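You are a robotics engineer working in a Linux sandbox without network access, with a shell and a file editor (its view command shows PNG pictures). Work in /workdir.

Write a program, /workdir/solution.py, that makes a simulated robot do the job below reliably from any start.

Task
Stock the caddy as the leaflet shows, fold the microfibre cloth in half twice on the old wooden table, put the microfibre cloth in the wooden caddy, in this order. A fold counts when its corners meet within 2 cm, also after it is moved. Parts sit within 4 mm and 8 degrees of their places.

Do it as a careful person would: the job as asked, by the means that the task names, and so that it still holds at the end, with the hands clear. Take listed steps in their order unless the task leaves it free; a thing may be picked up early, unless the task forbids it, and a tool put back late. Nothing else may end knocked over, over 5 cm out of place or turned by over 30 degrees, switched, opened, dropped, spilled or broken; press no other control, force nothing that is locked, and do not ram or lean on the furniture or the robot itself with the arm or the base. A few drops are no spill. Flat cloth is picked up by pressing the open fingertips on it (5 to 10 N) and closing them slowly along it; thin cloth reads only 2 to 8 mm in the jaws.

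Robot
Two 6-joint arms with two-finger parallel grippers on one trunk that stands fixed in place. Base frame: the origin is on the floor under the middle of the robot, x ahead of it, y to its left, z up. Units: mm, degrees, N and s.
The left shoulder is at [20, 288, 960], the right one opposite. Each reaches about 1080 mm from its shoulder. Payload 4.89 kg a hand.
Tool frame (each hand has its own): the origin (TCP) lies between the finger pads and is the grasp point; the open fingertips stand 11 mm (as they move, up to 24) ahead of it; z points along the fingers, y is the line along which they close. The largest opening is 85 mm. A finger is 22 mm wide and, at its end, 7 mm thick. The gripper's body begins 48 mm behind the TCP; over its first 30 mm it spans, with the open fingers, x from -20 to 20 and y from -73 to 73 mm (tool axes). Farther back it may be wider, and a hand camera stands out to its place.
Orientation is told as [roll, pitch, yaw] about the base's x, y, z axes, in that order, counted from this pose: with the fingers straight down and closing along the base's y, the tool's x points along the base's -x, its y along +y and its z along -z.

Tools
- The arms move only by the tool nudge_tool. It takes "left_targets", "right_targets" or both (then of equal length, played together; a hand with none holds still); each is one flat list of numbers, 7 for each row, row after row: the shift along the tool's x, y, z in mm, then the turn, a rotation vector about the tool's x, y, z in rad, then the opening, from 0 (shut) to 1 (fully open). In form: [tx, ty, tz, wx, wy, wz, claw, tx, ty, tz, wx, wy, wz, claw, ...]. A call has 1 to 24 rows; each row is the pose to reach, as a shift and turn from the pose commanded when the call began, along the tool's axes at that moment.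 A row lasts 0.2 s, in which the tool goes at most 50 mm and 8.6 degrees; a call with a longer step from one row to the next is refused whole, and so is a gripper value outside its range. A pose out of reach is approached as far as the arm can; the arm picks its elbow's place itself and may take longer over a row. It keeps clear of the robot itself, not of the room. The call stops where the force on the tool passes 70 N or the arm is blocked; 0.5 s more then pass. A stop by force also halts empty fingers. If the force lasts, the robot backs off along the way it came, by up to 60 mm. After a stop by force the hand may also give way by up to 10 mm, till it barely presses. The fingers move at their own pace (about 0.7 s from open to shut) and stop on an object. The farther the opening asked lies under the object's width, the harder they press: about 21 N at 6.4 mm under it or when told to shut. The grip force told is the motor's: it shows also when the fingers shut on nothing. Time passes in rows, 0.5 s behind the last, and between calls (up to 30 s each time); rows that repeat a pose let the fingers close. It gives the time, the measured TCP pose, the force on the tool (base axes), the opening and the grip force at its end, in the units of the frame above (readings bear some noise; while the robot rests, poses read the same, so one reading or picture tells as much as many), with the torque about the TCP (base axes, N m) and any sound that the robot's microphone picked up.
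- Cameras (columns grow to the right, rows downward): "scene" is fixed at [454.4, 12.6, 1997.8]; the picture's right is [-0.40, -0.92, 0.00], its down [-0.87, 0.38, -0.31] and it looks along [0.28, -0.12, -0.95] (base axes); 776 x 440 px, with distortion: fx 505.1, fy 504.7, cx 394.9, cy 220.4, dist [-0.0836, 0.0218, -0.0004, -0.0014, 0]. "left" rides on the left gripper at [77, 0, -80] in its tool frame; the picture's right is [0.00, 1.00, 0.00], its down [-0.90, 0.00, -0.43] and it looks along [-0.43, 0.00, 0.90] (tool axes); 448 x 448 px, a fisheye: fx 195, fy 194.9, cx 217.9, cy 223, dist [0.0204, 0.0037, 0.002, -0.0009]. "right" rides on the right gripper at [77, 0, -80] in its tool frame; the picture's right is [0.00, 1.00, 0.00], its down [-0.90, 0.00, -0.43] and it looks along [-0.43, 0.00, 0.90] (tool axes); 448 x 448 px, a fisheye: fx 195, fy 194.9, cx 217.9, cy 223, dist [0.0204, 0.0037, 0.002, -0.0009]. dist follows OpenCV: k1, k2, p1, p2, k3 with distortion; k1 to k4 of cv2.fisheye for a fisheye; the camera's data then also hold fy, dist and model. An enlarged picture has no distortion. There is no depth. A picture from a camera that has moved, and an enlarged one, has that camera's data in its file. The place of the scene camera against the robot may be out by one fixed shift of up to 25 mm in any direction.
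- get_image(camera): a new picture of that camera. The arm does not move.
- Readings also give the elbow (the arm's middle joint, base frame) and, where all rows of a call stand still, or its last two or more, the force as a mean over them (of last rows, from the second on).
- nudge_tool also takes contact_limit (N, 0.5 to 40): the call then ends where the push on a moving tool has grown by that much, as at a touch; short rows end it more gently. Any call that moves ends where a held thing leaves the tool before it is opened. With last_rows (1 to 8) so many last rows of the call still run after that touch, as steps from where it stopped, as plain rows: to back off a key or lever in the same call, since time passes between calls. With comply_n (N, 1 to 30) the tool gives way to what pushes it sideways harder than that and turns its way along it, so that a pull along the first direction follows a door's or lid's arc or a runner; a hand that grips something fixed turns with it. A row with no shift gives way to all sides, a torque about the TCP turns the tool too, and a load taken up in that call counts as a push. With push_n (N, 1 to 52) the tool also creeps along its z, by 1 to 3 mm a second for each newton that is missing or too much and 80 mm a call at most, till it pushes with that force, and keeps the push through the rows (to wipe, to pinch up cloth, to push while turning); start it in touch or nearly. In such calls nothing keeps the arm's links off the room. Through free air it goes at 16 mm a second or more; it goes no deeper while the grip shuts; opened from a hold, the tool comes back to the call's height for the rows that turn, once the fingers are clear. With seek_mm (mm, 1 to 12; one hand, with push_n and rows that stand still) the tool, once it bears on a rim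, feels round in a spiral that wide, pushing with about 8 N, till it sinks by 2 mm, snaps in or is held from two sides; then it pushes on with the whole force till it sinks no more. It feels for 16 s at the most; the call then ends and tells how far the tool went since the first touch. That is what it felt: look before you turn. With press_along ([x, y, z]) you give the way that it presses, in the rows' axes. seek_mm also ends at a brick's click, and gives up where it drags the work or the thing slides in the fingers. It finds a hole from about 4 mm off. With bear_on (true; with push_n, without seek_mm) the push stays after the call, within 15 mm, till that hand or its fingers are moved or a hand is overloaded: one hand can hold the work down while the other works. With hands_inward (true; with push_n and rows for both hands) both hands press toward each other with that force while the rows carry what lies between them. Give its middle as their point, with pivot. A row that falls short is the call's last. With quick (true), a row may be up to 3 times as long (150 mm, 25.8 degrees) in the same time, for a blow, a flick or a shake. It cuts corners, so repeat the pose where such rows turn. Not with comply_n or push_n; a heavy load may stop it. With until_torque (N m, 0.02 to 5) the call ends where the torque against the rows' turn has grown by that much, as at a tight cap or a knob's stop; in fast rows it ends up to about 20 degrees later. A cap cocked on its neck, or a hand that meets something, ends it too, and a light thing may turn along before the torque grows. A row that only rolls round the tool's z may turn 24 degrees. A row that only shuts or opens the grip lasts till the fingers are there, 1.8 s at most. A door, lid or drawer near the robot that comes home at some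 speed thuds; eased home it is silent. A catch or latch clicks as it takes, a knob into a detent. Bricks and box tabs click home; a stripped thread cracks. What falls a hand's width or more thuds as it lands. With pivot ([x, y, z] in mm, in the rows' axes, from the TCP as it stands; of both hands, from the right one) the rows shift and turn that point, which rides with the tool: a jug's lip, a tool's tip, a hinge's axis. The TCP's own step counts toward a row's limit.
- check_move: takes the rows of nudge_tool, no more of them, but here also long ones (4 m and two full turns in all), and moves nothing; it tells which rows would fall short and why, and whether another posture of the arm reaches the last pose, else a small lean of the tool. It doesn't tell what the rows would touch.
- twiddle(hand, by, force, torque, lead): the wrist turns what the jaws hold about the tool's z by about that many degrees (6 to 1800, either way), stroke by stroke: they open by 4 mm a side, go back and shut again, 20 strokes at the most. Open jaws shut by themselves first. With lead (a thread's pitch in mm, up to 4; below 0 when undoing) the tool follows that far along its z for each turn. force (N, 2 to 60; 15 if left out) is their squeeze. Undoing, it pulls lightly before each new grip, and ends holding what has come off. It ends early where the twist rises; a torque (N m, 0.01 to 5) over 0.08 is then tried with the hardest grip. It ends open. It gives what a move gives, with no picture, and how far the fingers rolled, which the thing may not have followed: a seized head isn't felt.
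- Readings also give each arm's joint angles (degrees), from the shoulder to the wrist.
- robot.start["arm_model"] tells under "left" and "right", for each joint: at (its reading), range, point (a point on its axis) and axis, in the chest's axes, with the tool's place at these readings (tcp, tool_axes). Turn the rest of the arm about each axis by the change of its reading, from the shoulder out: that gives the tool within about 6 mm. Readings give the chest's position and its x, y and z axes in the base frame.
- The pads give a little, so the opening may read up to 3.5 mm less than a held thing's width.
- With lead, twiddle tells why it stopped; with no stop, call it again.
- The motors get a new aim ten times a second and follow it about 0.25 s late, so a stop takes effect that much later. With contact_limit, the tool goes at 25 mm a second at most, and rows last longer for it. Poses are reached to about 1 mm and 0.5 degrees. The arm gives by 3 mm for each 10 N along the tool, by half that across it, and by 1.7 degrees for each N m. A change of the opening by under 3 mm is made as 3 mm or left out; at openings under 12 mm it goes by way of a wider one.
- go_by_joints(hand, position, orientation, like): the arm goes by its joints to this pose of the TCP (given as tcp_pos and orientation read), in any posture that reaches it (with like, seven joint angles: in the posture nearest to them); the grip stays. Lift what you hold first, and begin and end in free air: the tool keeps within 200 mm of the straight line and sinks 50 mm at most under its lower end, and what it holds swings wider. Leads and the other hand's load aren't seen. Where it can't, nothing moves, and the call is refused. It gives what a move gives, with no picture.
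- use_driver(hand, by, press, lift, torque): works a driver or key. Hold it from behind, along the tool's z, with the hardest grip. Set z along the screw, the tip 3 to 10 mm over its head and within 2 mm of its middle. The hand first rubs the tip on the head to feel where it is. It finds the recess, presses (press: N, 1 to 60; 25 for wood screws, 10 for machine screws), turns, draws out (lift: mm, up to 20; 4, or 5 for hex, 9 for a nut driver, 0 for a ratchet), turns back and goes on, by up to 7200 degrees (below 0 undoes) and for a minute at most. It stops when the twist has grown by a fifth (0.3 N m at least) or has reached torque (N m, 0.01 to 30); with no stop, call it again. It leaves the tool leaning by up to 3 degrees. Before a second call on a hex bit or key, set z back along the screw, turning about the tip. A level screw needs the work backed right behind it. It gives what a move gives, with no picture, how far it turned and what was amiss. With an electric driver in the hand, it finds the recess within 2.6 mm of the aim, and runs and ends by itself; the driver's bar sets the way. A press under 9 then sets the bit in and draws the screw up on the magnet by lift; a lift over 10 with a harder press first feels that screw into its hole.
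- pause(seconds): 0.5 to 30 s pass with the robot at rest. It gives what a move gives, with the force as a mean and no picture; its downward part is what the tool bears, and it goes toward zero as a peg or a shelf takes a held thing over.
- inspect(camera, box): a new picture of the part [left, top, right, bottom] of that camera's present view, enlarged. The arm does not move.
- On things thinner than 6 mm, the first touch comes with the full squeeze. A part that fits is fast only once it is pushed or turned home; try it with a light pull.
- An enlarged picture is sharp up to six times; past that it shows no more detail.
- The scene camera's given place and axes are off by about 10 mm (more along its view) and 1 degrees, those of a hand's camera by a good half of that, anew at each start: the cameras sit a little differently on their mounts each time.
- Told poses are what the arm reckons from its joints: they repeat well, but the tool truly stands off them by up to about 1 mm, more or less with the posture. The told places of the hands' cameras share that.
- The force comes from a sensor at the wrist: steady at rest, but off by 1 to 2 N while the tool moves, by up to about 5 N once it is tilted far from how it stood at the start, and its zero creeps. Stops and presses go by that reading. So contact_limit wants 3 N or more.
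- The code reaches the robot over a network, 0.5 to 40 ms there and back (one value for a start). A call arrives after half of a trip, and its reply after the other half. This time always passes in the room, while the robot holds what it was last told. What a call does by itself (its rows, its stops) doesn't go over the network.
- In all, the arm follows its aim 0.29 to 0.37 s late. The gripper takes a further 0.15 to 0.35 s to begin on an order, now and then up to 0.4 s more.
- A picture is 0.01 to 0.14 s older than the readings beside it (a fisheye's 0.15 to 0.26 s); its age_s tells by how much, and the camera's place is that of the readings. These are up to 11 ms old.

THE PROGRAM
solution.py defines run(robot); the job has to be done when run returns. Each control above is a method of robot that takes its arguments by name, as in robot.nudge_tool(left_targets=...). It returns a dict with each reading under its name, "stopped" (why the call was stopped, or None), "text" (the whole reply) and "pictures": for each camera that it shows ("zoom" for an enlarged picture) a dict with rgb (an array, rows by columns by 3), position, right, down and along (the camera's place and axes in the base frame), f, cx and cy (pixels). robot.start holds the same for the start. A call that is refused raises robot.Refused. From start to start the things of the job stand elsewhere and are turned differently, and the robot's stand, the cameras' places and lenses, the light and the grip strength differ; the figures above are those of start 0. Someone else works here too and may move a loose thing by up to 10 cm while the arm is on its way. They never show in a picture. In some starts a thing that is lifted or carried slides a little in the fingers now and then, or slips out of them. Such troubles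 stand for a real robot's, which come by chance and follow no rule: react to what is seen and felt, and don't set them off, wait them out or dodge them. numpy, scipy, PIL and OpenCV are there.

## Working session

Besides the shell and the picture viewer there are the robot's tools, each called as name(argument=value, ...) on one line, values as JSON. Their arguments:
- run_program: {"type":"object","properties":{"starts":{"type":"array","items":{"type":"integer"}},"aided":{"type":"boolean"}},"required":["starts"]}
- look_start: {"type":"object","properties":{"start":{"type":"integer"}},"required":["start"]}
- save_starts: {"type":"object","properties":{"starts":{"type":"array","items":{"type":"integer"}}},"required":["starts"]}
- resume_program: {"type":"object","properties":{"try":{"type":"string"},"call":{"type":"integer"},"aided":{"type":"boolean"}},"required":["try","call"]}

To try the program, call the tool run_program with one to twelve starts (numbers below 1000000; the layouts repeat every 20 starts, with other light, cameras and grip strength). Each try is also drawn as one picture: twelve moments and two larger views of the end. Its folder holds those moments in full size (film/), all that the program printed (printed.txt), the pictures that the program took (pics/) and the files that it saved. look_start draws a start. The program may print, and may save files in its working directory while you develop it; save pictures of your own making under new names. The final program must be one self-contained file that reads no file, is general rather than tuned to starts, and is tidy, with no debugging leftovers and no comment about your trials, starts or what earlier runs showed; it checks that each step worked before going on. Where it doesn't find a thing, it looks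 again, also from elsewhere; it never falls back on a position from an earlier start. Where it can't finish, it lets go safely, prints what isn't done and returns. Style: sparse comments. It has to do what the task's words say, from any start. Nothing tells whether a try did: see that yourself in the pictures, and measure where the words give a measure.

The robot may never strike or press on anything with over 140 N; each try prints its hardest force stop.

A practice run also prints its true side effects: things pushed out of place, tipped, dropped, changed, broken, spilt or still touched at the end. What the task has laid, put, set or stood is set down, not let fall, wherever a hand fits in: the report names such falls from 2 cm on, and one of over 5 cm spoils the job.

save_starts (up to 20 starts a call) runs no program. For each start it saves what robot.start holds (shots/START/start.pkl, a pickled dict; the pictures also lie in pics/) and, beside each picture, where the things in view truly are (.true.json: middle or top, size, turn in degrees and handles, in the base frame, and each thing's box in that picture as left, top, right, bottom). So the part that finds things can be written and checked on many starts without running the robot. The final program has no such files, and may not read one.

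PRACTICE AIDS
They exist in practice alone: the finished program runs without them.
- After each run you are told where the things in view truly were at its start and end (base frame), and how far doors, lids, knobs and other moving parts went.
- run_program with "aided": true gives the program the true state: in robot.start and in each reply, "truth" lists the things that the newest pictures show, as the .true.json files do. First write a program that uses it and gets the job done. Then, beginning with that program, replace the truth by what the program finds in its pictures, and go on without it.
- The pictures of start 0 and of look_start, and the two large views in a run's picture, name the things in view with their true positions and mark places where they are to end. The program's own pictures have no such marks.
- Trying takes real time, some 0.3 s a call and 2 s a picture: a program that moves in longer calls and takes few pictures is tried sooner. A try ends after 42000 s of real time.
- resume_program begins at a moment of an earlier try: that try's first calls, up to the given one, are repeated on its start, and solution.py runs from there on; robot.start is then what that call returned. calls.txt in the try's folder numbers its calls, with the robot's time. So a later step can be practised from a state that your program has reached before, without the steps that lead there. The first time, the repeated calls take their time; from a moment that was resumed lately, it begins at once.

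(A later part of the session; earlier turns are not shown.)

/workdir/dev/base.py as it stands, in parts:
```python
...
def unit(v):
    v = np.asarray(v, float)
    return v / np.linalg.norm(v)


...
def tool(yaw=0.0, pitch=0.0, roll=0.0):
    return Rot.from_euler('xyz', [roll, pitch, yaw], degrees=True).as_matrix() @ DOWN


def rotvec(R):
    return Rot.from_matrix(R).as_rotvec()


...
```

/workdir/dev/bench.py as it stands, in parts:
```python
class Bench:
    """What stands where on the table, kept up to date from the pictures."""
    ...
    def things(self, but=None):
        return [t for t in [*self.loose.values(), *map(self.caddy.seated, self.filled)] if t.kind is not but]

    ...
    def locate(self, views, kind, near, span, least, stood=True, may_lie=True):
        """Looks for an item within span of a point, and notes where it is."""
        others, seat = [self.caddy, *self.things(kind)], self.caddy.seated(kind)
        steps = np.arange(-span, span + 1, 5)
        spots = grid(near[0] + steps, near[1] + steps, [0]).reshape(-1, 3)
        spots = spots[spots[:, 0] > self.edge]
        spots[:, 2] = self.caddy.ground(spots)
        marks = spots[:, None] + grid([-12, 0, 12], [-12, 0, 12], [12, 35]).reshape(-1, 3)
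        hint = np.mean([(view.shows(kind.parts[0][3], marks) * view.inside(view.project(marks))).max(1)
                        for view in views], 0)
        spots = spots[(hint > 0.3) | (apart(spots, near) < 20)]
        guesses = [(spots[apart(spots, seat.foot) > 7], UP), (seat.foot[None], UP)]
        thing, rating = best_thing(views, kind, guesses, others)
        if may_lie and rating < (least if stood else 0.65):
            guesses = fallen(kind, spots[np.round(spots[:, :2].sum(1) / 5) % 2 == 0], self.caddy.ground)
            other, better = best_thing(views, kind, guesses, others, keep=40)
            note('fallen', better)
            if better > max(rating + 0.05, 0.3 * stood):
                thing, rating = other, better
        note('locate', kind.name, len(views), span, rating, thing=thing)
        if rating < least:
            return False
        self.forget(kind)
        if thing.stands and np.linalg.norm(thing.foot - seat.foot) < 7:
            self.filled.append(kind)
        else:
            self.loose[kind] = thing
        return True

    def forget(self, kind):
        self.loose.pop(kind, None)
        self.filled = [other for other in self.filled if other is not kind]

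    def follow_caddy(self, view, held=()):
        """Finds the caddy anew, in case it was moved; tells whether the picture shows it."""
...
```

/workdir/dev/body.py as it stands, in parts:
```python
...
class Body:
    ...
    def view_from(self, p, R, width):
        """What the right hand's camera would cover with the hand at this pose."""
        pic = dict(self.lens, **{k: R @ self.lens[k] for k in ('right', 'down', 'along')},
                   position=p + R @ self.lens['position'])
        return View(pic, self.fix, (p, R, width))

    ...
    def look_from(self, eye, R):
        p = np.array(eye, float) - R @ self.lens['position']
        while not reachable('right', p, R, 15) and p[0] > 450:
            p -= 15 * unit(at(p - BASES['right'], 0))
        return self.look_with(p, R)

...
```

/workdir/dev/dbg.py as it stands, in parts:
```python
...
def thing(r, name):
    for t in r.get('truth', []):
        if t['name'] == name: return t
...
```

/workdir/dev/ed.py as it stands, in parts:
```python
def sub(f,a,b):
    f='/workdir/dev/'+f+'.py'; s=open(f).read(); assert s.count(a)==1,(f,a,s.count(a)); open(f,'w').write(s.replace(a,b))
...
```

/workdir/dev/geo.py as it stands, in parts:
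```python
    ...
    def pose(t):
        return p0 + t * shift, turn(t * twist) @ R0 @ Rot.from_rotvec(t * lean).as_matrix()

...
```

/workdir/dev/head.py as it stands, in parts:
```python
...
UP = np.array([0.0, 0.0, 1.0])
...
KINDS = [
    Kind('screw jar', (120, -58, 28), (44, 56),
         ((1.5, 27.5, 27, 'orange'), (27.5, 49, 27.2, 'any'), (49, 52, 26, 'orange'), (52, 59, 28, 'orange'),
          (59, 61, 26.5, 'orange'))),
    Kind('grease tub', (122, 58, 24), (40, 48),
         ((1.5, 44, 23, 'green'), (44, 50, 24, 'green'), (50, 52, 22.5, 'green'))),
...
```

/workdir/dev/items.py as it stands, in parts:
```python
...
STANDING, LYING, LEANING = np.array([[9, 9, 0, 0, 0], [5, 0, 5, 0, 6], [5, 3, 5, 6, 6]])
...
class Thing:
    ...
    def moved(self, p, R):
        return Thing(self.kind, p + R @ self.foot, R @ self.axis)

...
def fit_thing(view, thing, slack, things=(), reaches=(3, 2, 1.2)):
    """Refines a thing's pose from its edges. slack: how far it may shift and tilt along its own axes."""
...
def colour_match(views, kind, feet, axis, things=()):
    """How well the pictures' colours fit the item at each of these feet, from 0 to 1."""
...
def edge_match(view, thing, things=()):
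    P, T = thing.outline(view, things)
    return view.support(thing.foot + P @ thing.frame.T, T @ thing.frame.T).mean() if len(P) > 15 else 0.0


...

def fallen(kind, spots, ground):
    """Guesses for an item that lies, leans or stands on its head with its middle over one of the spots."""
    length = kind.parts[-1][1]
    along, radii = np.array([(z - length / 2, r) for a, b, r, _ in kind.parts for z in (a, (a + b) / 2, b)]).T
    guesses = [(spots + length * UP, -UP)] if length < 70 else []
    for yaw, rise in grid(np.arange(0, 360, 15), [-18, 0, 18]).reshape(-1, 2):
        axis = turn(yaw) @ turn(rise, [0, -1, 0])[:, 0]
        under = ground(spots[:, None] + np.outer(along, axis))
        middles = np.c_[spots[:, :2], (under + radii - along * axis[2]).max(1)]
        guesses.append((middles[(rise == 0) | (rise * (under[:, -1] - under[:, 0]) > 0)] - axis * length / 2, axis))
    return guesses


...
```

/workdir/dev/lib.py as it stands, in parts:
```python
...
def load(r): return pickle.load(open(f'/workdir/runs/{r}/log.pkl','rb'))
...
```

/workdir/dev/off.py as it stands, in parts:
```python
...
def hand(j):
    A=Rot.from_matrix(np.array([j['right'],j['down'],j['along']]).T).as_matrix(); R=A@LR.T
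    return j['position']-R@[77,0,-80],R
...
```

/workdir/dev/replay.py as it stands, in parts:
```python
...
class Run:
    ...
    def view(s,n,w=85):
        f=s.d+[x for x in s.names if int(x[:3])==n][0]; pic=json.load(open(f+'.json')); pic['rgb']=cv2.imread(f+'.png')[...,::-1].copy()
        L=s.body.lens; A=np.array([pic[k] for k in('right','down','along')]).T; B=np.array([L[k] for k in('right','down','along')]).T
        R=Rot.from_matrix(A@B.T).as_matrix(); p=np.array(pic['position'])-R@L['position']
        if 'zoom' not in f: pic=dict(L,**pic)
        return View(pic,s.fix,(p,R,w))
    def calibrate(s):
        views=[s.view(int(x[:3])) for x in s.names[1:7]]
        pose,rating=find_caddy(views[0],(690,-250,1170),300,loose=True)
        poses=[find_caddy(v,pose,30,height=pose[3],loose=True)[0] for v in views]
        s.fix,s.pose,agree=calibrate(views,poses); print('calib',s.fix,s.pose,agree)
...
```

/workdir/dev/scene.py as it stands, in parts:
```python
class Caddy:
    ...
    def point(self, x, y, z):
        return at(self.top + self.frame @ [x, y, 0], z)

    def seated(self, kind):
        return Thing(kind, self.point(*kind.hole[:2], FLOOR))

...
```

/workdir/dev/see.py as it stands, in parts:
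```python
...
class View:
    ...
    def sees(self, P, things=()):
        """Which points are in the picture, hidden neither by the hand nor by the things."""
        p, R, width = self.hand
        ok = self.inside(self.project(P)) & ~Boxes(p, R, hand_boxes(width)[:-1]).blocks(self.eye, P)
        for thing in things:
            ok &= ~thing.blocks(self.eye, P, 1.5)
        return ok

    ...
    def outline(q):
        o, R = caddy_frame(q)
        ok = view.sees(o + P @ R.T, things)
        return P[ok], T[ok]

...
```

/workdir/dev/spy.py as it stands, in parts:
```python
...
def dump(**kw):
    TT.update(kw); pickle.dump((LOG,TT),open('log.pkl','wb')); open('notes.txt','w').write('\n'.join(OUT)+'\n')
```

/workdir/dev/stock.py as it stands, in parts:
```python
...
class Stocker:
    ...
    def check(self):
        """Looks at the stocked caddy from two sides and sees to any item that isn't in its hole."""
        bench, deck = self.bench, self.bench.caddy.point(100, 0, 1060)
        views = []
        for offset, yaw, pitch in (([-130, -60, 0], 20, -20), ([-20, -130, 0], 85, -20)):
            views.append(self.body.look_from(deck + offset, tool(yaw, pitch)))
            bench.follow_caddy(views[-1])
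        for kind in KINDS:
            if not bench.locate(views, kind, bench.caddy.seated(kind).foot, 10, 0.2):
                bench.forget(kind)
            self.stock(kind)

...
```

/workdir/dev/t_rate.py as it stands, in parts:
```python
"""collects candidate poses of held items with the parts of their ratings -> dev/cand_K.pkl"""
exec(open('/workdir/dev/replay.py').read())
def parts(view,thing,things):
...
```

View /workdir/pics/m.png

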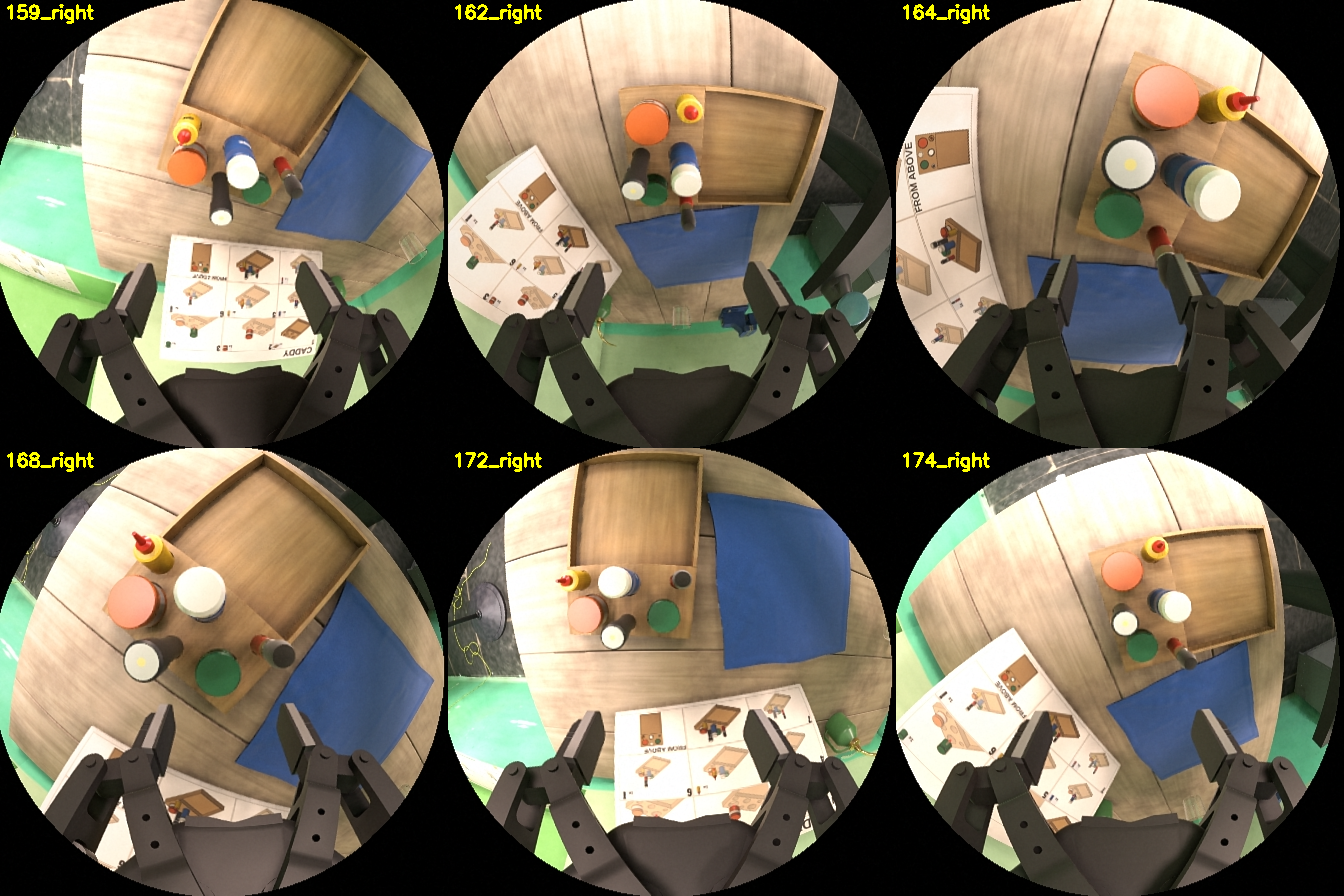

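View /workdir/pics/n.png

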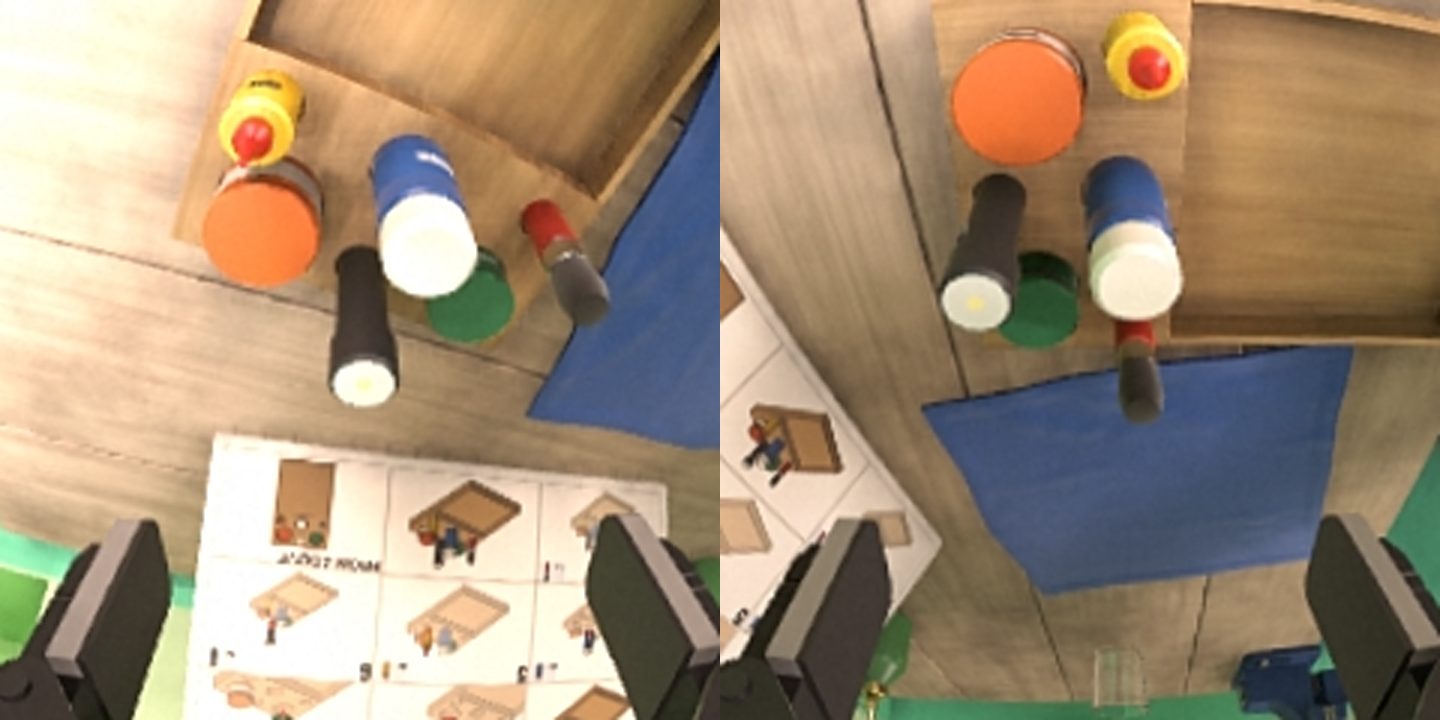

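save_starts(starts=[684,685,686,687,688,689,690,691,692,693,694,695,672,673,674,675,676,677,679,680])

```text
shots/684: start.pkl, pics/000_scene.true.json, pics/000_right.true.json, pics/000_left.true.json
shots/685: start.pkl, pics/000_scene.true.json, pics/000_right.true.json, pics/000_left.true.json
shots/686: start.pkl, pics/000_scene.true.json, pics/000_right.true.json, pics/000_left.true.json
shots/687: start.pkl, pics/000_scene.true.json, pics/000_right.true.json, pics/000_left.true.json
shots/688: start.pkl, pics/000_scene.true.json, pics/000_right.true.json, pics/000_left.true.json
shots/689: start.pkl, pics/000_scene.true.json, pics/000_right.true.json, pics/000_left.true.json
shots/690: start.pkl, pics/000_scene.true.json, pics/000_right.true.json, pics/000_left.true.json
shots/691: start.pkl, pics/000_scene.true.json, pics/000_right.true.json, pics/000_left.true.json
shots/692: start.pkl, pics/000_scene.true.json, pics/000_right.true.json, pics/000_left.true.json
shots/693: start.pkl, pics/000_scene.true.json, pics/000_right.true.json, pics/000_left.true.json
shots/694: start.pkl, pics/000_scene.true.json, pics/000_right.true.json, pics/000_left.true.json
shots/695: start.pkl, pics/000_scene.true.json, pics/000_right.true.json, pics/000_left.true.json
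shots/672: start.pkl, pics/000_scene.true.json, pics/000_right.true.json, pics/000_left.true.json
shots/673: start.pkl, pics/000_scene.true.json, pics/000_right.true.json, pics/000_left.true.json
shots/674: start.pkl, pics/000_scene.true.json, pics/000_right.true.json, pics/000_left.true.json
shots/675: start.pkl, pics/000_scene.true.json, pics/000_right.true.json, pics/000_left.true.json
shots/676: start.pkl, pics/000_scene.true.json, pics/000_right.true.json, pics/000_left.true.json
shots/677: start.pkl, pics/000_scene.true.json, pics/000_right.true.json, pics/000_left.true.json
shots/679: start.pkl, pics/000_scene.true.json, pics/000_right.true.json, pics/000_left.true.json
shots/680: start.pkl, pics/000_scene.true.json, pics/000_right.true.json, pics/000_left.true.json
```

```bash
cd /workdir && cat > dev/t_690.py <<'E'
import sys
exec(open('/workdir/dev/replay.py').read())
r=Run('076_start690'); r.calibrate()
b=Bench(r.body); b.caddy=Caddy(r.pose); b.edge=440; b.filled=list(KINDS)
_bt=best_thing
def best_thing(views,kind,*a,**k):
    t,q=_bt(views,kind,*a,**k)
    print('   best',kind.name,None if t is None else ((t.foot-b.caddy.seated(kind).foot).round(1),t.axis.round(2)),round(q,2)); return t,q
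views=[r.view(159),r.view(162)]
for v in views: print(b.follow_caddy(v),b.caddy.pose.round(1))
for kind in KINDS:
    print(kind.name,b.locate(views,kind,b.caddy.seated(kind).foot,10,0.2),kind in b.filled)
    for v in views:
        s=b.caddy.seated(kind); o=[b.caddy,*b.things(kind)]
        f=fit_thing(v,s,STANDING,o)
        print('      seat: col %.2f edge %.2f'%(colour_match([v],kind,s.foot[None],UP,o)[0],edge_match(v,s,o)),'fit',(f.foot-s.foot).round(1),'%.2f'%edge_match(v,f,o))
E
python dev/t_690.py
```

```text
calib [-4.7   0.61  5.74  0.01 -0.    0.  ] [ 648.25 -141.51   -3.75  779.85] 0.8571428571428571
True [ 648.  -141.5   -3.7  779.9]
True [ 648.  -141.6   -3.8  779.9]
   best screw jar (array([1.4, 0.2, 0. ]), array([0., 0., 1.])) 0.6
screw jar True True
      seat: col 0.05 edge 0.55 fit [ 2.2 -0.1  0. ] 0.83
      seat: col 0.41 edge 0.69 fit [1.2 0.2 0. ] 0.66
   best grease tub (array([-0.3,  0. , 24. ]), array([0., 0., 1.])) 0.41
grease tub True False
      seat: col 0.00 edge 0.97 fit [-0.6 -0.7  0. ] 0.97
      seat: col 0.38 edge 0.77 fit [ 1.3 -0.7  0. ] 0.92
   best cleaner can (array([-0.7,  0.8,  0. ]), array([0., 0., 1.])) 0.71
cleaner can True True
      seat: col 0.56 edge 0.80 fit [-0.6  0.4  0. ] 0.84
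      seat: col 0.51 edge 0.73 fit [-0.7  0.8  0. ] 0.82
   best oil bottle (array([ 1., -1.,  0.]), array([0., 0., 1.])) 0.59
oil bottle True True
      seat: col 0.39 edge 0.55 fit [ 1. -1.  0.] 0.87
      seat: col 0.15 edge 0.88 fit [ 0.2 -0.1  0. ] 0.87
   best torch (array([-0.4,  0.8,  0. ]), array([0., 0., 1.])) 0.59
torch True True
      seat: col 0.59 edge 0.81 fit [0.3 0.6 0. ] 0.83
      seat: col 0.53 edge 0.60 fit [-0.4  0.8  0. ] 0.64
   best brush (array([-0.6,  0.1,  0. ]), array([0., 0., 1.])) 0.66
brush True True
      seat: col 0.56 edge 0.74 fit [-0.6 -0.   0. ] 0.80
      seat: col 0.41 edge 0.67 fit [-0.1 -0.5  0. ] 0.68
```

```bash
cd /workdir && for d in runs/07[0-9]_*; do n=$(ls $d/pics 2>/dev/null | wc -l); [ $n -gt 10 ] && echo -n "$(basename $d):$n "; done; echo; cat dev/e28.py; echo ------; cat dev/e12.py; echo -----; cat dev/spy.py; echo ----; cat dev/opt.py; echo ----; cat dev/mk.sh; cat dev/lib.py; cat dev/ed.py
```

```text
074_start672:150 074_start673:148 074_start674:140 074_start675:148 074_start676:164 074_start677:144 074_start678:210 074_start679:144 074_start680:150 074_start681:148 074_start682:148 074_start683:162 075_start662:118 075_start678:126 075_start701:110 076_start684:156 076_start685:146 076_start686:152 076_start687:156 076_start688:140 076_start689:154 076_start690:162 076_start691:152 076_start692:154 076_start693:144 076_start694:140 076_start695:140 
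_stock=Stocker.stock; _play=Body.play; RNG=[]; DUE=[None]; ST=[]
def play(b,paths,**options):
    s=ST[0] if ST else None
    if s is None or not s.held or DUE[0] is None or 'right' not in paths: return _play(b,paths,**options)
    path=paths['right']; rng=RNG[0]; kind=s.held.kind; goal=s.bench.caddy.seated(kind).foot
    left=[apart(s.held.moved(p,R).foot,goal) for p,R,_ in path]
    if DUE[0]<=1: DUE[0]=max(6,DUE[0]*left[0])
    cut=[i for i,d in enumerate(left) if d<DUE[0] and path[i][0][2]>b.pos('right')[2]-1e9 and i>=1]
    if not cut: return _play(b,paths,**options)
    stopped=_play(b,{'right':path[:cut[0]+1]},**options)
    if stopped: return stopped
    DUE[0]=None; p,R=s.pose(); claw=(kind.hold[1]+8)/85; foot=s.carried()[0].foot; s.held=None
    b.still({'right':[claw]*3})
    side=at(R[:,1],0)*rng.choice([-1,1])*rng.choice([0,22,30,30])
    if cdist(hand_cloud(85*claw)@R.T+p+side,s.bench.obstacles()).min()>3: b.go({'right':(p+side,)},step=10,contact_limit=8)
    b.go({'right':(b.pos('right')+45*UP,)}); b.robot.pause(seconds=2); b.look(); t=true_of(kind)
    say('DROPPED',kind.name,'from',(foot-s.bench.caddy.top)@s.bench.caddy.frame,'to',(np.array(t['centre'])-s.bench.caddy.top)@s.bench.caddy.frame,t['tilt'])
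    WHERE[0]='%d,%d,%d/%d'%(*(np.array(t['centre'])-s.bench.caddy.top)@s.bench.caddy.frame,t['tilt'])
    raise Retry('dropped')
Body.play=play; WHERE=['']; SEEN=set(); _search=Stocker.search
def search(s,kind,near):
    try: return _search(s,kind,near)
    except Retry:
        t=true_of(kind)
        if t['centre'][2]<740 or not any(x['name'].endswith(kind.name) for e in LOG[-7:] for x in e['truth']): raise Failed('off the table')
        raise
Stocker.search=search
def stock(s,kind):
    ST[:]=[s]
    if not RNG: RNG.append(np.random.default_rng(int(abs(s.body.fix[0])*1e4)))
    WHERE[0]='-'; DUE[0]=RNG[0].uniform(0,1) if KINDS.index(kind)>=2 or RNG[0].uniform()<.3 else None
    t0=CLOCK[0]
    try: _stock(s,kind); res='ok'
    except Failed as e: res=f'FAILED {e}'; s.set_down()
    DUE[0]=None; say('RESULT',kind.name,WHERE[0],res,CLOCK[0]-t0)
    if WHERE[0]!='-' or res!='ok': print(kind.name.split()[-1],WHERE[0],res,int(CLOCK[0]-t0),end='; ')
Stocker.stock=stock; Stocker.check=lambda s:None; Folder.bring_to=lambda s,n:None
------
TUNE={}
_run=run; _B=Bench
class Bench(_B):
    def __init__(s,b): super().__init__(b); BENCH.append(s)
BENCH=[]
if not STOCK: Stocker.stock=lambda s,k:None; Stocker.check=lambda s:None
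def run(robot):
    t0=time.process_time()
    try: _run(Spy(robot)); print(corners())
    except Exception: say(traceback.format_exc()); print(traceback.format_exc()[-300:])
    say('cpu',time.process_time()-t0)
    dump(fix=BENCH[0].body.fix,pose=BENCH[0].caddy.pose,tune=TUNE)
-----

# ---- development only ----
import pickle, time, traceback
np.set_printoptions(precision=1, suppress=True, linewidth=200)
LOG=[]; TT={}; TAG=['']; OUT=[]; CLOCK=[0]; NCALL=[0]
def say(*a):
    OUT.append(f'{NCALL[0]:3d} {CLOCK[0]:5.0f} '+' '.join(f'{x:.2f}' if isinstance(x,(float,np.floating)) else str(x) for x in a))
def true_of(kind):
    return ([t for (n,top),t in TT.items() if not top and n.endswith(kind.name)]+[None])[0]
def corners():
    t=TT.get(('microfibre cloth',False))
    if not t: return ''
    c=np.array(t['own_corners']); c=c[np.argsort(c[:,2])]; D=np.linalg.norm((c[:,None]-c[None])[...,:2],axis=2)
    return ' '.join('%d,%d,%d'%tuple(q) for q in c)+' max%d'%D.max()
SPY=[]
def note(*a,thing=None,caddy=None,cloth=None,hang=False):
    a=list(a)
    if hang and SPY and 'truth' in SPY[0].start:
        for cam in ('right','left','scene'):
            t=[t for t in SPY[0].r.get_image(camera=cam)['truth'] if 'cloth' in t['name']]; NCALL[0]+=1
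            if t: c=np.array(t[0]['own_corners'])[[2,3,0,1]]; a+=['L4',c[3],'|',' '.join('%d,%d,%d'%tuple(q) for q in (c-c[3])[:3])]; break
    if cloth is not None: a+=['\n        seen',' '.join('%d,%d'%tuple(q[:2].round()) for q in cloth.corners),'\n        true',corners()]
    if thing is not None:
        t=true_of(thing.kind); a+=[thing.middle,'tilt',round(float(np.degrees(np.arccos(np.clip(thing.axis[2],-1,1)))),1)]
        if t: a+=['err',thing.middle-t['centre'],t['tilt']]
    if caddy is not None:
        t=TT.get(('wooden caddy',False)); a+=[caddy]
        if t: a+=['err',caddy[:3]-[*t['centre'][:2],t['yaw']+90]]
    if LOG: LOG[-1].setdefault('notes',[]).append(list(map(str,a[:3]))); LOG[-1]['tag']=LOG[-1]['tag'] or ' '.join(map(str,a[:2]))
    say(*a)
class Spy:
    def __init__(s, robot):
        SPY[:]=[s]; s.r=robot; s.start=robot.start; s.Refused=robot.Refused; s.last=dict(robot.start); s.note(robot.start)
    def note(s, r):
        CLOCK[0]=r.get('clock',CLOCK[0])
        for t in r.get('truth') or []:
            k=t['name'],'top' in t; old=TT.get(k); TT[k]=t
            if old and 'cloth' not in t['name'] and 'centre' in t and old['centre'][2]<812 and t['centre'][2]<812 and np.linalg.norm(np.subtract(old['centre'],t['centre']))>4: say('   TRUTH moved',t['name'],old['centre'],t['centre'],t.get('tilt'))
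        if 'clock' in r and 'right_tcp_pos' in r: s.last=r
        if r.get('stopped') and 'as much as was asked' not in r['stopped']: say('   STOP', r['stopped'][:110], r.get('right_tcp_pos'))
        for k in r:
            if 'heard' in k or 'reach' in k: say('   ', k, r[k])
    def __getattr__(s, name):
        def call(**kw):
            r=getattr(s.r,name)(**kw); NCALL[0]+=1; s.note(r)
            if name in('get_image','inspect'):
                L=s.last; o=L['right_orientation']
                LOG.append(dict(tag=TAG[0],t=L['clock'],n=NCALL[0],pic=next(iter(r['pictures'].values())),p=np.array(L['right_tcp_pos']),R=tool(o[2],o[1],o[0]),w=L['right_gripper_width'],truth=r.get('truth'),left=(L['left_tcp_pos'],L['left_orientation'])))
            return r
        return call
def dump(**kw):
    TT.update(kw); pickle.dump((LOG,TT),open('log.pkl','wb')); open('notes.txt','w').write('\n'.join(OUT)+'\n')
----
STOCK=True
----
#!/bin/bash
cd /workdir/dev; for f in "$@"; do cat $f.py; done > ../solution.py; cd ..; python -m pyflakes solution.py 2>/dev/null | head; python -c "import solution"
import sys,pickle,os,time
for f in os.environ.get('PARTS','head geo see').split():
    exec(open(f'/workdir/dev/{f}.py').read())
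np.set_printoptions(precision=2, suppress=True, linewidth=200)
def load(r): return pickle.load(open(f'/workdir/runs/{r}/log.pkl','rb'))
def V(e,fix=np.zeros(6)): return View(e['pic'],fix,(e['p'],e['R'],e['w']))
def sheet(ims,cols,name='pics/m.png'):
    h=max(i.shape[0] for i in ims); w=max(i.shape[1] for i in ims)
    ims=[np.pad(i,((0,h-i.shape[0]),(0,w-i.shape[1]),(0,0))) for i in ims]
    while len(ims)%cols: ims.append(ims[0]*0)
    cv2.imwrite(name,np.vstack([np.hstack(ims[i:i+cols]) for i in range(0,len(ims),cols)])[...,::-1])
def dots(im,uv,col=(0,255,255),k=1):
    for u in uv*k+(k-1)/2:
        if 0<=u[0]<im.shape[1]-.5 and 0<=u[1]<im.shape[0]-.5: im[int(round(u[1])),int(round(u[0]))]=col
    return im
kind=lambda n:([k for k in KINDS if k.name.split()[-1] in n]+[None])[0]
def logs(): 
    F=pickle.load(open('/workdir/dev/fix.pkl','rb'))
    for s in range(4):
        L,T=load(f'014_start{s}'); yield s,[e for e in L if e['pic'].get('model')=='fisheye'],T,F[s]
    for s in (4,5,6,7,8,9,14,19):
        L,T=load(f'016_start{s}'); yield s,L,T,T['fix']
def truths(T): return {kind(n).name:Thing(kind(n),at(t['centre'],t['foot_top_z'][0])) for k,t in T.items() if isinstance(k,tuple) for n in [k[0]] if kind(n) and 'oil can' not in n and 'green oil' not in n and t['size'][2]<125 and 'vice' not in n}
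def sub(f,a,b):
    f='/workdir/dev/'+f+'.py'; s=open(f).read(); assert s.count(a)==1,(f,a,s.count(a)); open(f,'w').write(s.replace(a,b))
def between(f,a,b,new):
    f='/workdir/dev/'+f+'.py'; s=open(f).read(); i=s.index(a); j=s.index(b,i) if b else len(s); open(f,'w').write(s[:i]+new+s[j:])
```

save_starts(starts=[678,681,682,683,662,701])

```text
shots/678: start.pkl, pics/000_scene.true.json, pics/000_right.true.json, pics/000_left.true.json
shots/681: start.pkl, pics/000_scene.true.json, pics/000_right.true.json, pics/000_left.true.json
shots/682: start.pkl, pics/000_scene.true.json, pics/000_right.true.json, pics/000_left.true.json
shots/683: start.pkl, pics/000_scene.true.json, pics/000_right.true.json, pics/000_left.true.json
shots/662: start.pkl, pics/000_scene.true.json, pics/000_right.true.json, pics/000_left.true.json
shots/701: start.pkl, pics/000_scene.true.json, pics/000_right.true.json, pics/000_left.true.json
```

```bash
cd /workdir && cat > dev/mk_check.py <<'E'
exec(open('/workdir/dev/replay.py').read())
out={}
for d in sorted(glob.glob('/workdir/runs/07[46]_start*')):
    name=os.path.basename(d); r=Run(name); r.calibrate()
    ns=[int(x[:3]) for x in r.names if 'right' in x]; chk=[]
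    for n in ns[7:]:
        R=r.view(n).hand[1]
        if min(np.linalg.norm(rotvec(R.T@tool(y,-20))) for y in (20,85))<0.02 and r.view(n).eye[2]>1040: chk.append(n)
    out[name]=(r.fix,r.pose,chk); print(name,chk)
pickle.dump(out,open('/workdir/dev/check.pkl','wb'))
E
python dev/mk_check.py | grep -v calib
cat > dev/t_check.py <<'E'
exec(open('/workdir/dev/replay.py').read())
for name,(fix,pose,chk) in pickle.load(open('/workdir/dev/check.pkl','rb')).items():
    if len(chk)<2: continue
    r=Run(name); r.fix=fix; b=Bench(r.body); b.caddy=Caddy(pose); b.edge=440; b.filled=list(KINDS)
    views=[r.view(n) for n in chk[:2]]
    for v in views: b.follow_caddy(v)
    line=name[-3:]
    for kind in KINDS:
        o=[b.caddy,*b.things(kind)]; s=b.caddy.seated(kind); line+=' |'
        for up in (0,24):
            t=s.moved(up*UP,np.eye(3))
            e=[edge_match(v,fit_thing(v,t,STANDING,o),o) for v in views]
            line+=' %2d,%2d c%2d'%(e[0]*99,e[1]*99,99*colour_match(views,kind,t.foot[None],UP,o)[0])
    print(line)
E
python dev/t_check.py
```

```text
074_start672 [167, 170]
074_start673 [176, 178]
074_start674 [162, 164]
074_start675 [170, 172]
074_start676 [164, 166]
074_start677 [166, 169]
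074_start678 []
074_start679 [164, 166]
074_start680 [167, 169]
074_start681 [163, 165]
074_start682 [167, 169]
074_start683 [174, 176]
076_start684 [172, 174]
076_start685 [163, 165]
076_start686 [172, 174]
076_start687 [173, 175]
076_start688 [161, 163]
076_start689 [168, 170]
076_start690 [159, 162]
076_start691 [171, 173]
076_start692 [186, 188]
076_start693 [164, 167]
076_start694 [163, 165]
076_start695 [161, 163]
672 | 63,81 c79 55,58 c70 | 94,88 c66 58,49 c64 | 85,80 c91 60,55 c63 | 82,97 c76 69,67 c69 | 73,74 c87 43,45 c62 | 68,79 c78 49,55 c53
673 | 67,64 c83 31,51 c75 | 85,89 c42 43,51 c68 | 79,83 c90 57,60 c60 | 77,82 c71 56,62 c66 | 67,57 c87 41,48 c51 | 41,57 c84 49,36 c30
674 | 77,85 c83 42,64 c69 | 93,90 c78 53,58 c69 | 83,80 c91 60,59 c60 | 84,94 c79 70,61 c69 | 77,66 c88 47,44 c69 | 82,73 c82 50,45 c35
675 | 62,69 c89 56,55 c70 | 95,92 c45 58,48 c67 | 86,80 c91 61,59 c64 | 74,94 c69 60,67 c65 | 84,73 c81 43,46 c65 | 52,61 c85 38,50 c62
676 | 73,65 c90 48,51 c80 | 95,91 c37 54,43 c64 | 79,82 c88 56,60 c60 | 74,85 c71 59,60 c61 | 83,74 c91 44,48 c65 | 66,63 c76 56,46 c47
677 | 77,77 c78 42,53 c61 | 91,99 c46 39,47 c66 | 82,83 c90 53,56 c64 | 84,99 c68 62,65 c64 | 84,69 c83 45,45 c67 | 59,60 c76 46,37 c37
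679 | 77,72 c84 41,50 c70 | 92,96 c43 35,36 c69 | 79,80 c91 55,60 c64 | 85,92 c69 64,69 c66 | 75,69 c80 36,39 c68 | 58,46 c74 41,39 c51
680 | 76,71 c82 50,52 c73 | 95,93 c41 59,55 c67 | 83,82 c88 60,57 c61 | 84,96 c72 64,68 c70 | 83,69 c89 42,51 c66 | 79,59 c77 51,41 c54
681 | 73,79 c89 49,48 c74 | 90,98 c40 60,57 c66 | 86,87 c89 56,60 c60 | 80,87 c70 52,63 c68 | 84,71 c84 48,48 c61 | 78,53 c79 56,47 c31
682 | 79,71 c85 53,51 c73 | 90,87 c37 46,53 c65 | 83,86 c90 60,62 c60 | 80,89 c67 65,60 c60 | 79,72 c89 49,49 c64 | 67,55 c83 44,42 c57
683 | 80,80 c90 56,58 c75 | 91,85 c33 53,50 c64 | 82,85 c89 58,58 c61 | 89,69 c69 63,59 c69 | 83,69 c83 45,49 c61 | 69,60 c90 48,41 c34
684 | 72,79 c80 48,55 c75 | 90,99 c60 51,58 c63 | 80,81 c81 59,54 c53 | 86,89 c67 65,60 c57 | 85,71 c85 48,42 c63 | 61,54 c81 45,52 c53
685 | 77,58 c88 52,51 c75 | 96,91 c35 52,47 c64 | 85,86 c85 56,70 c57 | 77,83 c68 64,66 c61 | 83,72 c86 45,45 c55 | 65,79 c79 48,46 c55
686 | 81,71 c81 48,56 c71 | 98,99 c43 51,43 c67 | 85,82 c85 54,51 c55 | 77,94 c65 69,63 c61 | 76,66 c85 45,43 c64 | 71,55 c75 47,41 c35
687 | 70,74 c87 44,48 c73 | 94,86 c58 56,52 c63 | 81,78 c81 47,55 c54 | 77,90 c75 68,58 c64 | 84,66 c82 52,43 c46 | 59,64 c84 50,45 c42
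688 | 79,71 c80 46,51 c71 | 92,97 c46 53,56 c68 | 80,82 c90 57,59 c65 | 82,98 c68 66,69 c63 | 82,65 c85 45,44 c73 | 61,66 c76 45,43 c32
689 | 68,80 c84 50,52 c72 | 88,96 c37 52,45 c64 | 90,86 c90 57,61 c58 | 78,92 c64 54,67 c72 | 85,69 c87 51,46 c50 | 66,61 c80 47,43 c36
690 | 82,65 c88 56,52 c76 | 96,91 c36 60,40 c65 | 83,81 c86 48,56 c56 | 86,85 c57 64,65 c68 | 82,63 c90 40,50 c42 | 79,66 c79 57,39 c36
691 | 81,74 c84 47,41 c69 | 92,97 c39 60,49 c64 | 89,85 c90 64,67 c60 | 83,98 c74 63,71 c65 | 80,71 c87 43,44 c58 | 61,62 c77 43,36 c33
692 | 72,90 c88 45,68 c72 | 93,88 c41 56,51 c66 | 86,81 c90 61,57 c61 | 85,95 c72 64,56 c67 | 73,71 c87 44,50 c61 | 59,69 c79 43,51 c52
693 | 79,76 c81 41,55 c71 | 89,99 c39 55,44 c66 | 87,86 c87 57,62 c58 | 83,95 c70 58,67 c66 | 75,70 c84 47,46 c53 | 67,63 c78 46,39 c32
694 | 83,63 c89 49,44 c70 | 92,81 c57 57,60 c62 | 84,81 c82 56,55 c54 | 78,97 c73 63,64 c65 | 87,69 c83 47,46 c60 | 69,45 c78 48,35 c32
695 | 61,61 c89 45,45 c75 | 95,97 c70 60,41 c65 | 87,81 c84 58,49 c57 | 72,90 c74 68,55 c62 | 83,68 c85 42,45 c44 | 64,57 c79 44,43 c46
```

```bash
cd /workdir && cat > dev/t_check2.py <<'E'
exec(open('/workdir/dev/replay.py').read())
r=Run('076_start690'); b=Bench(r.body); b.caddy=Caddy([648,-141,0,780]); b.edge=440; b.filled=list(KINDS)
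def vis(offset,yaw,pitch,cy=0):
    b.caddy=Caddy([648,-141,cy,780])
    R=tool(yaw,pitch); p=b.caddy.point(100,0,1060)+offset-R@r.body.lens['position']; v=r.body.view_from(p,R,85); out=[]
    for k in KINDS:
        s=b.caddy.seated(k); o=[b.caddy,*b.things(k)]
        spine=s.foot+np.outer([.1,.5,.9],UP)*s.length; line=unit(v.eye-spine[1]); side=unit(np.cross(UP,line))
        out.append('%d/%3d/%2d'%(v.sees(spine+s.radius*np.cross(side,UP),o).sum(),len(s.outline(v,o)[0]),np.degrees(np.arccos(line[2]))))
    return ' '.join(out)
for off,yaw,pitch in [([-130,-60,0],20,-20),([-20,-130,0],85,-20),([-130,0,0],0,-20),([-130,30,0],0,-20),([-130,50,0],0,-20),([-110,30,0],0,-20),([-100,20,0],0,-15),([-100,40,0],0,-15)]:
    for cy in (-5,0,5): print(off,cy,vis(off,yaw,pitch,cy))
E
python dev/t_check2.py
```

```text
[-130, -60, 0] -5 1/112/27 0/ 71/35 2/132/26 2/ 82/20 2/117/35 2/128/34
[-130, -60, 0] 0 2/112/28 0/ 73/34 2/132/26 2/ 84/21 2/115/36 2/124/33
[-130, -60, 0] 5 2/116/29 2/ 75/34 2/132/25 2/ 85/22 1/115/36 2/123/32
[-20, -130, 0] -5 2/103/16 2/ 60/34 2/138/28 2/ 80/13 2/126/29 2/117/39
[-20, -130, 0] 0 2/106/16 2/ 51/34 2/137/27 2/ 80/12 2/126/30 2/116/39
[-20, -130, 0] 5 2/106/17 2/ 50/34 2/135/27 2/ 81/11 2/125/30 2/118/39
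[-130, 0, 0] -5 2/125/29 2/ 79/30 2/131/23 2/ 86/24 1/112/34 2/116/27
[-130, 0, 0] 0 2/127/30 2/ 77/30 2/130/23 2/ 88/26 1/111/34 2/115/26
[-130, 0, 0] 5 2/126/31 2/ 77/29 2/131/23 2/ 91/27 1/111/34 2/115/25
[-130, 30, 0] -5 2/123/31 2/ 76/29 2/130/23 2/ 91/28 1/114/34 2/119/24
[-130, 30, 0] 0 2/118/32 2/ 73/29 2/131/23 2/ 94/29 1/117/34 2/116/23
[-130, 30, 0] 5 2/114/32 2/ 66/28 2/131/24 2/ 93/30 2/115/34 2/111/22
[-130, 50, 0] -5 2/110/33 2/ 68/29 2/129/25 2/ 93/31 1/116/35 2/115/23
[-130, 50, 0] 0 2/110/34 2/ 66/28 2/130/25 2/ 92/32 2/115/35 2/113/22
[-130, 50, 0] 5 0/102/34 2/ 64/27 2/134/25 2/ 92/33 2/115/35 2/111/20
[-110, 30, 0] -5 2/117/29 2/ 65/26 2/130/20 2/ 87/26 1/121/31 2/109/21
[-110, 30, 0] 0 2/116/29 2/ 66/25 2/129/20 2/ 90/27 2/121/31 2/109/20
[-110, 30, 0] 5 2/111/30 2/ 67/25 2/127/20 2/ 90/28 2/118/31 2/105/18
[-100, 20, 0] -5 2/118/27 2/ 66/25 2/127/17 2/ 87/23 2/124/29 2/109/20
[-100, 20, 0] 0 2/116/27 2/ 67/24 2/127/17 2/ 86/25 2/123/29 2/108/19
[-100, 20, 0] 5 2/112/28 2/ 63/23 2/126/17 2/ 87/26 2/123/29 2/105/18
[-100, 40, 0] -5 2/111/29 2/ 66/24 2/128/18 2/ 91/27 2/120/30 2/108/18
[-100, 40, 0] 0 1/111/29 2/ 64/23 2/129/19 2/ 91/28 2/122/30 2/107/17
[-100, 40, 0] 5 1/109/29 2/ 65/23 2/129/19 2/ 92/29 2/122/30 2/105/15
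```

```bash
cd /workdir && cp dev/bench.py bak/bench_076.py; cp dev/stock.py bak/stock_076.py; cp dev/items.py bak/items_076.py
python - <<'E'
exec(open('/workdir/dev/ed.py').read())
sub('items','''def fallen(kind, spots, ground):''','''def sits_in(views, thing, seat, things):
    """Tells whether a found item is in its seat. Sunk in, it shows less colour, so near the seat its edges decide."""
    if thing.stands and np.linalg.norm(thing.foot - seat.foot) < 7:
        return True
    return np.linalg.norm(thing.middle - seat.middle) < 45 and np.mean(
        [edge_match(view, fit_thing(view, seat, STANDING / 3, things), things) - edge_match(view, thing, things)
         for view in views]) > 0.2


def fallen(kind, spots, ground):''')
sub('bench','''        if thing.stands and np.linalg.norm(thing.foot - seat.foot) < 7:
''','''        if sits_in(views, thing, seat, others):
''')
sub('stock','''        for offset, yaw, pitch in (([-130, -60, 0], 20, -20), ([-20, -130, 0], 85, -20)):
            views.append(self.body.look_from(deck + offset, tool(yaw, pitch)))''','''        for offset, yaw in (([-130, 15, 0], 0), ([-20, -130, 0], 85)):
            views.append(self.body.look_from(deck + offset, tool(yaw, -20)))''')
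E
cat > dev/t_690b.py <<'E'
exec(open('/workdir/dev/replay.py').read())
fix,pose,chk=pickle.load(open('/workdir/dev/check.pkl','rb'))['076_start690']
r=Run('076_start690'); r.fix=fix
b=Bench(r.body); b.caddy=Caddy(pose); b.edge=440; b.filled=list(KINDS)
_s=sits_in
def sits_in(views,t,seat,o):
    print('   found',(t.foot-seat.foot).round(1),t.axis.round(2),[(round(edge_match(v,fit_thing(v,seat,STANDING/3,o),o),2),round(edge_match(v,t,o),2)) for v in views]); return _s(views,t,seat,o)
ns=[int(x[:3]) for x in r.names if int(x[:3])>=159]; print(ns)
for i in range(len(ns)-1):
    views=[r.view(n) for n in ns[i:i+2]]; k=KINDS[1]; b.forget(k)
    print(ns[i:i+2],b.locate(views,k,(750,-200),450,0.34,False),k in b.filled)
E
python dev/t_690b.py 2>&1 | sed 's/np.float64//g'
```

```text
[159, 162, 164, 168, 172, 174, 179, 181, 186, 188, 192, 194, 199, 201, 205, 208, 212, 214, 219, 221, 225, 228, 232, 234, 239, 241]
   found [-0.3 -0.1 24. ] [0. 0. 1.] [((0.97), (0.62)), ((0.92), (0.39))]
[159, 162] True True
[162, 164] False False
   found [ 149.2 -328.3   18. ] [-1.   -0.06  0.  ] [((0.87), 0.0), ((0.96), (0.62))]
[164, 168] True False
   found [ 0.3 -0.3  0. ] [0. 0. 1.] [((0.96), (0.96)), ((1.0), (0.89))]
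[168, 172] True True
   found [-0.8 -0.3  0. ] [0. 0. 1.] [((1.0), (1.0)), ((0.92), (0.79))]
[172, 174] True True
   found [-0.2 -0.   0. ] [0. 0. 1.] [((0.92), (0.91)), ((0.98), (0.98))]
[174, 179] True True
[179, 181] False False
[181, 186] False False
[186, 188] False False
[188, 192] False False
   found [ 0.3 -0.1  0. ] [0. 0. 1.] [((0.9), (0.9)), ((0.94), (0.88))]
[192, 194] True True
[194, 199] False False
   found [-22.   -1.8  48. ] [ 1.   -0.06  0.  ] [((0.9), (0.53)), ((0.77), (0.08))]
[199, 201] True True
[201, 205] False False
[205, 208] False False
   found [ 221.5 -345.    18. ] [-1. -0.  0.] [(0.0, (0.53)), ((0.89), (0.06))]
[208, 212] True False
[212, 214] False False
[214, 219] False False
   found [ 37.3 -14.8  48. ] [-1.    0.08  0.  ] [((0.93), (0.41)), ((0.85), (0.67))]
[219, 221] True True
[221, 225] False False
   found [-20.  -16.1  48. ] [0.97 0.24 0.  ] [((0.79), (0.37)), ((0.78), (0.67))]
[225, 228] True True
   found [-19.7 -17.   48. ] [0.96 0.27 0.  ] [((0.78), (0.68)), ((0.56), (0.5))]
[228, 232] True False
[232, 234] False False
[234, 239] False False
[239, 241] False False
```

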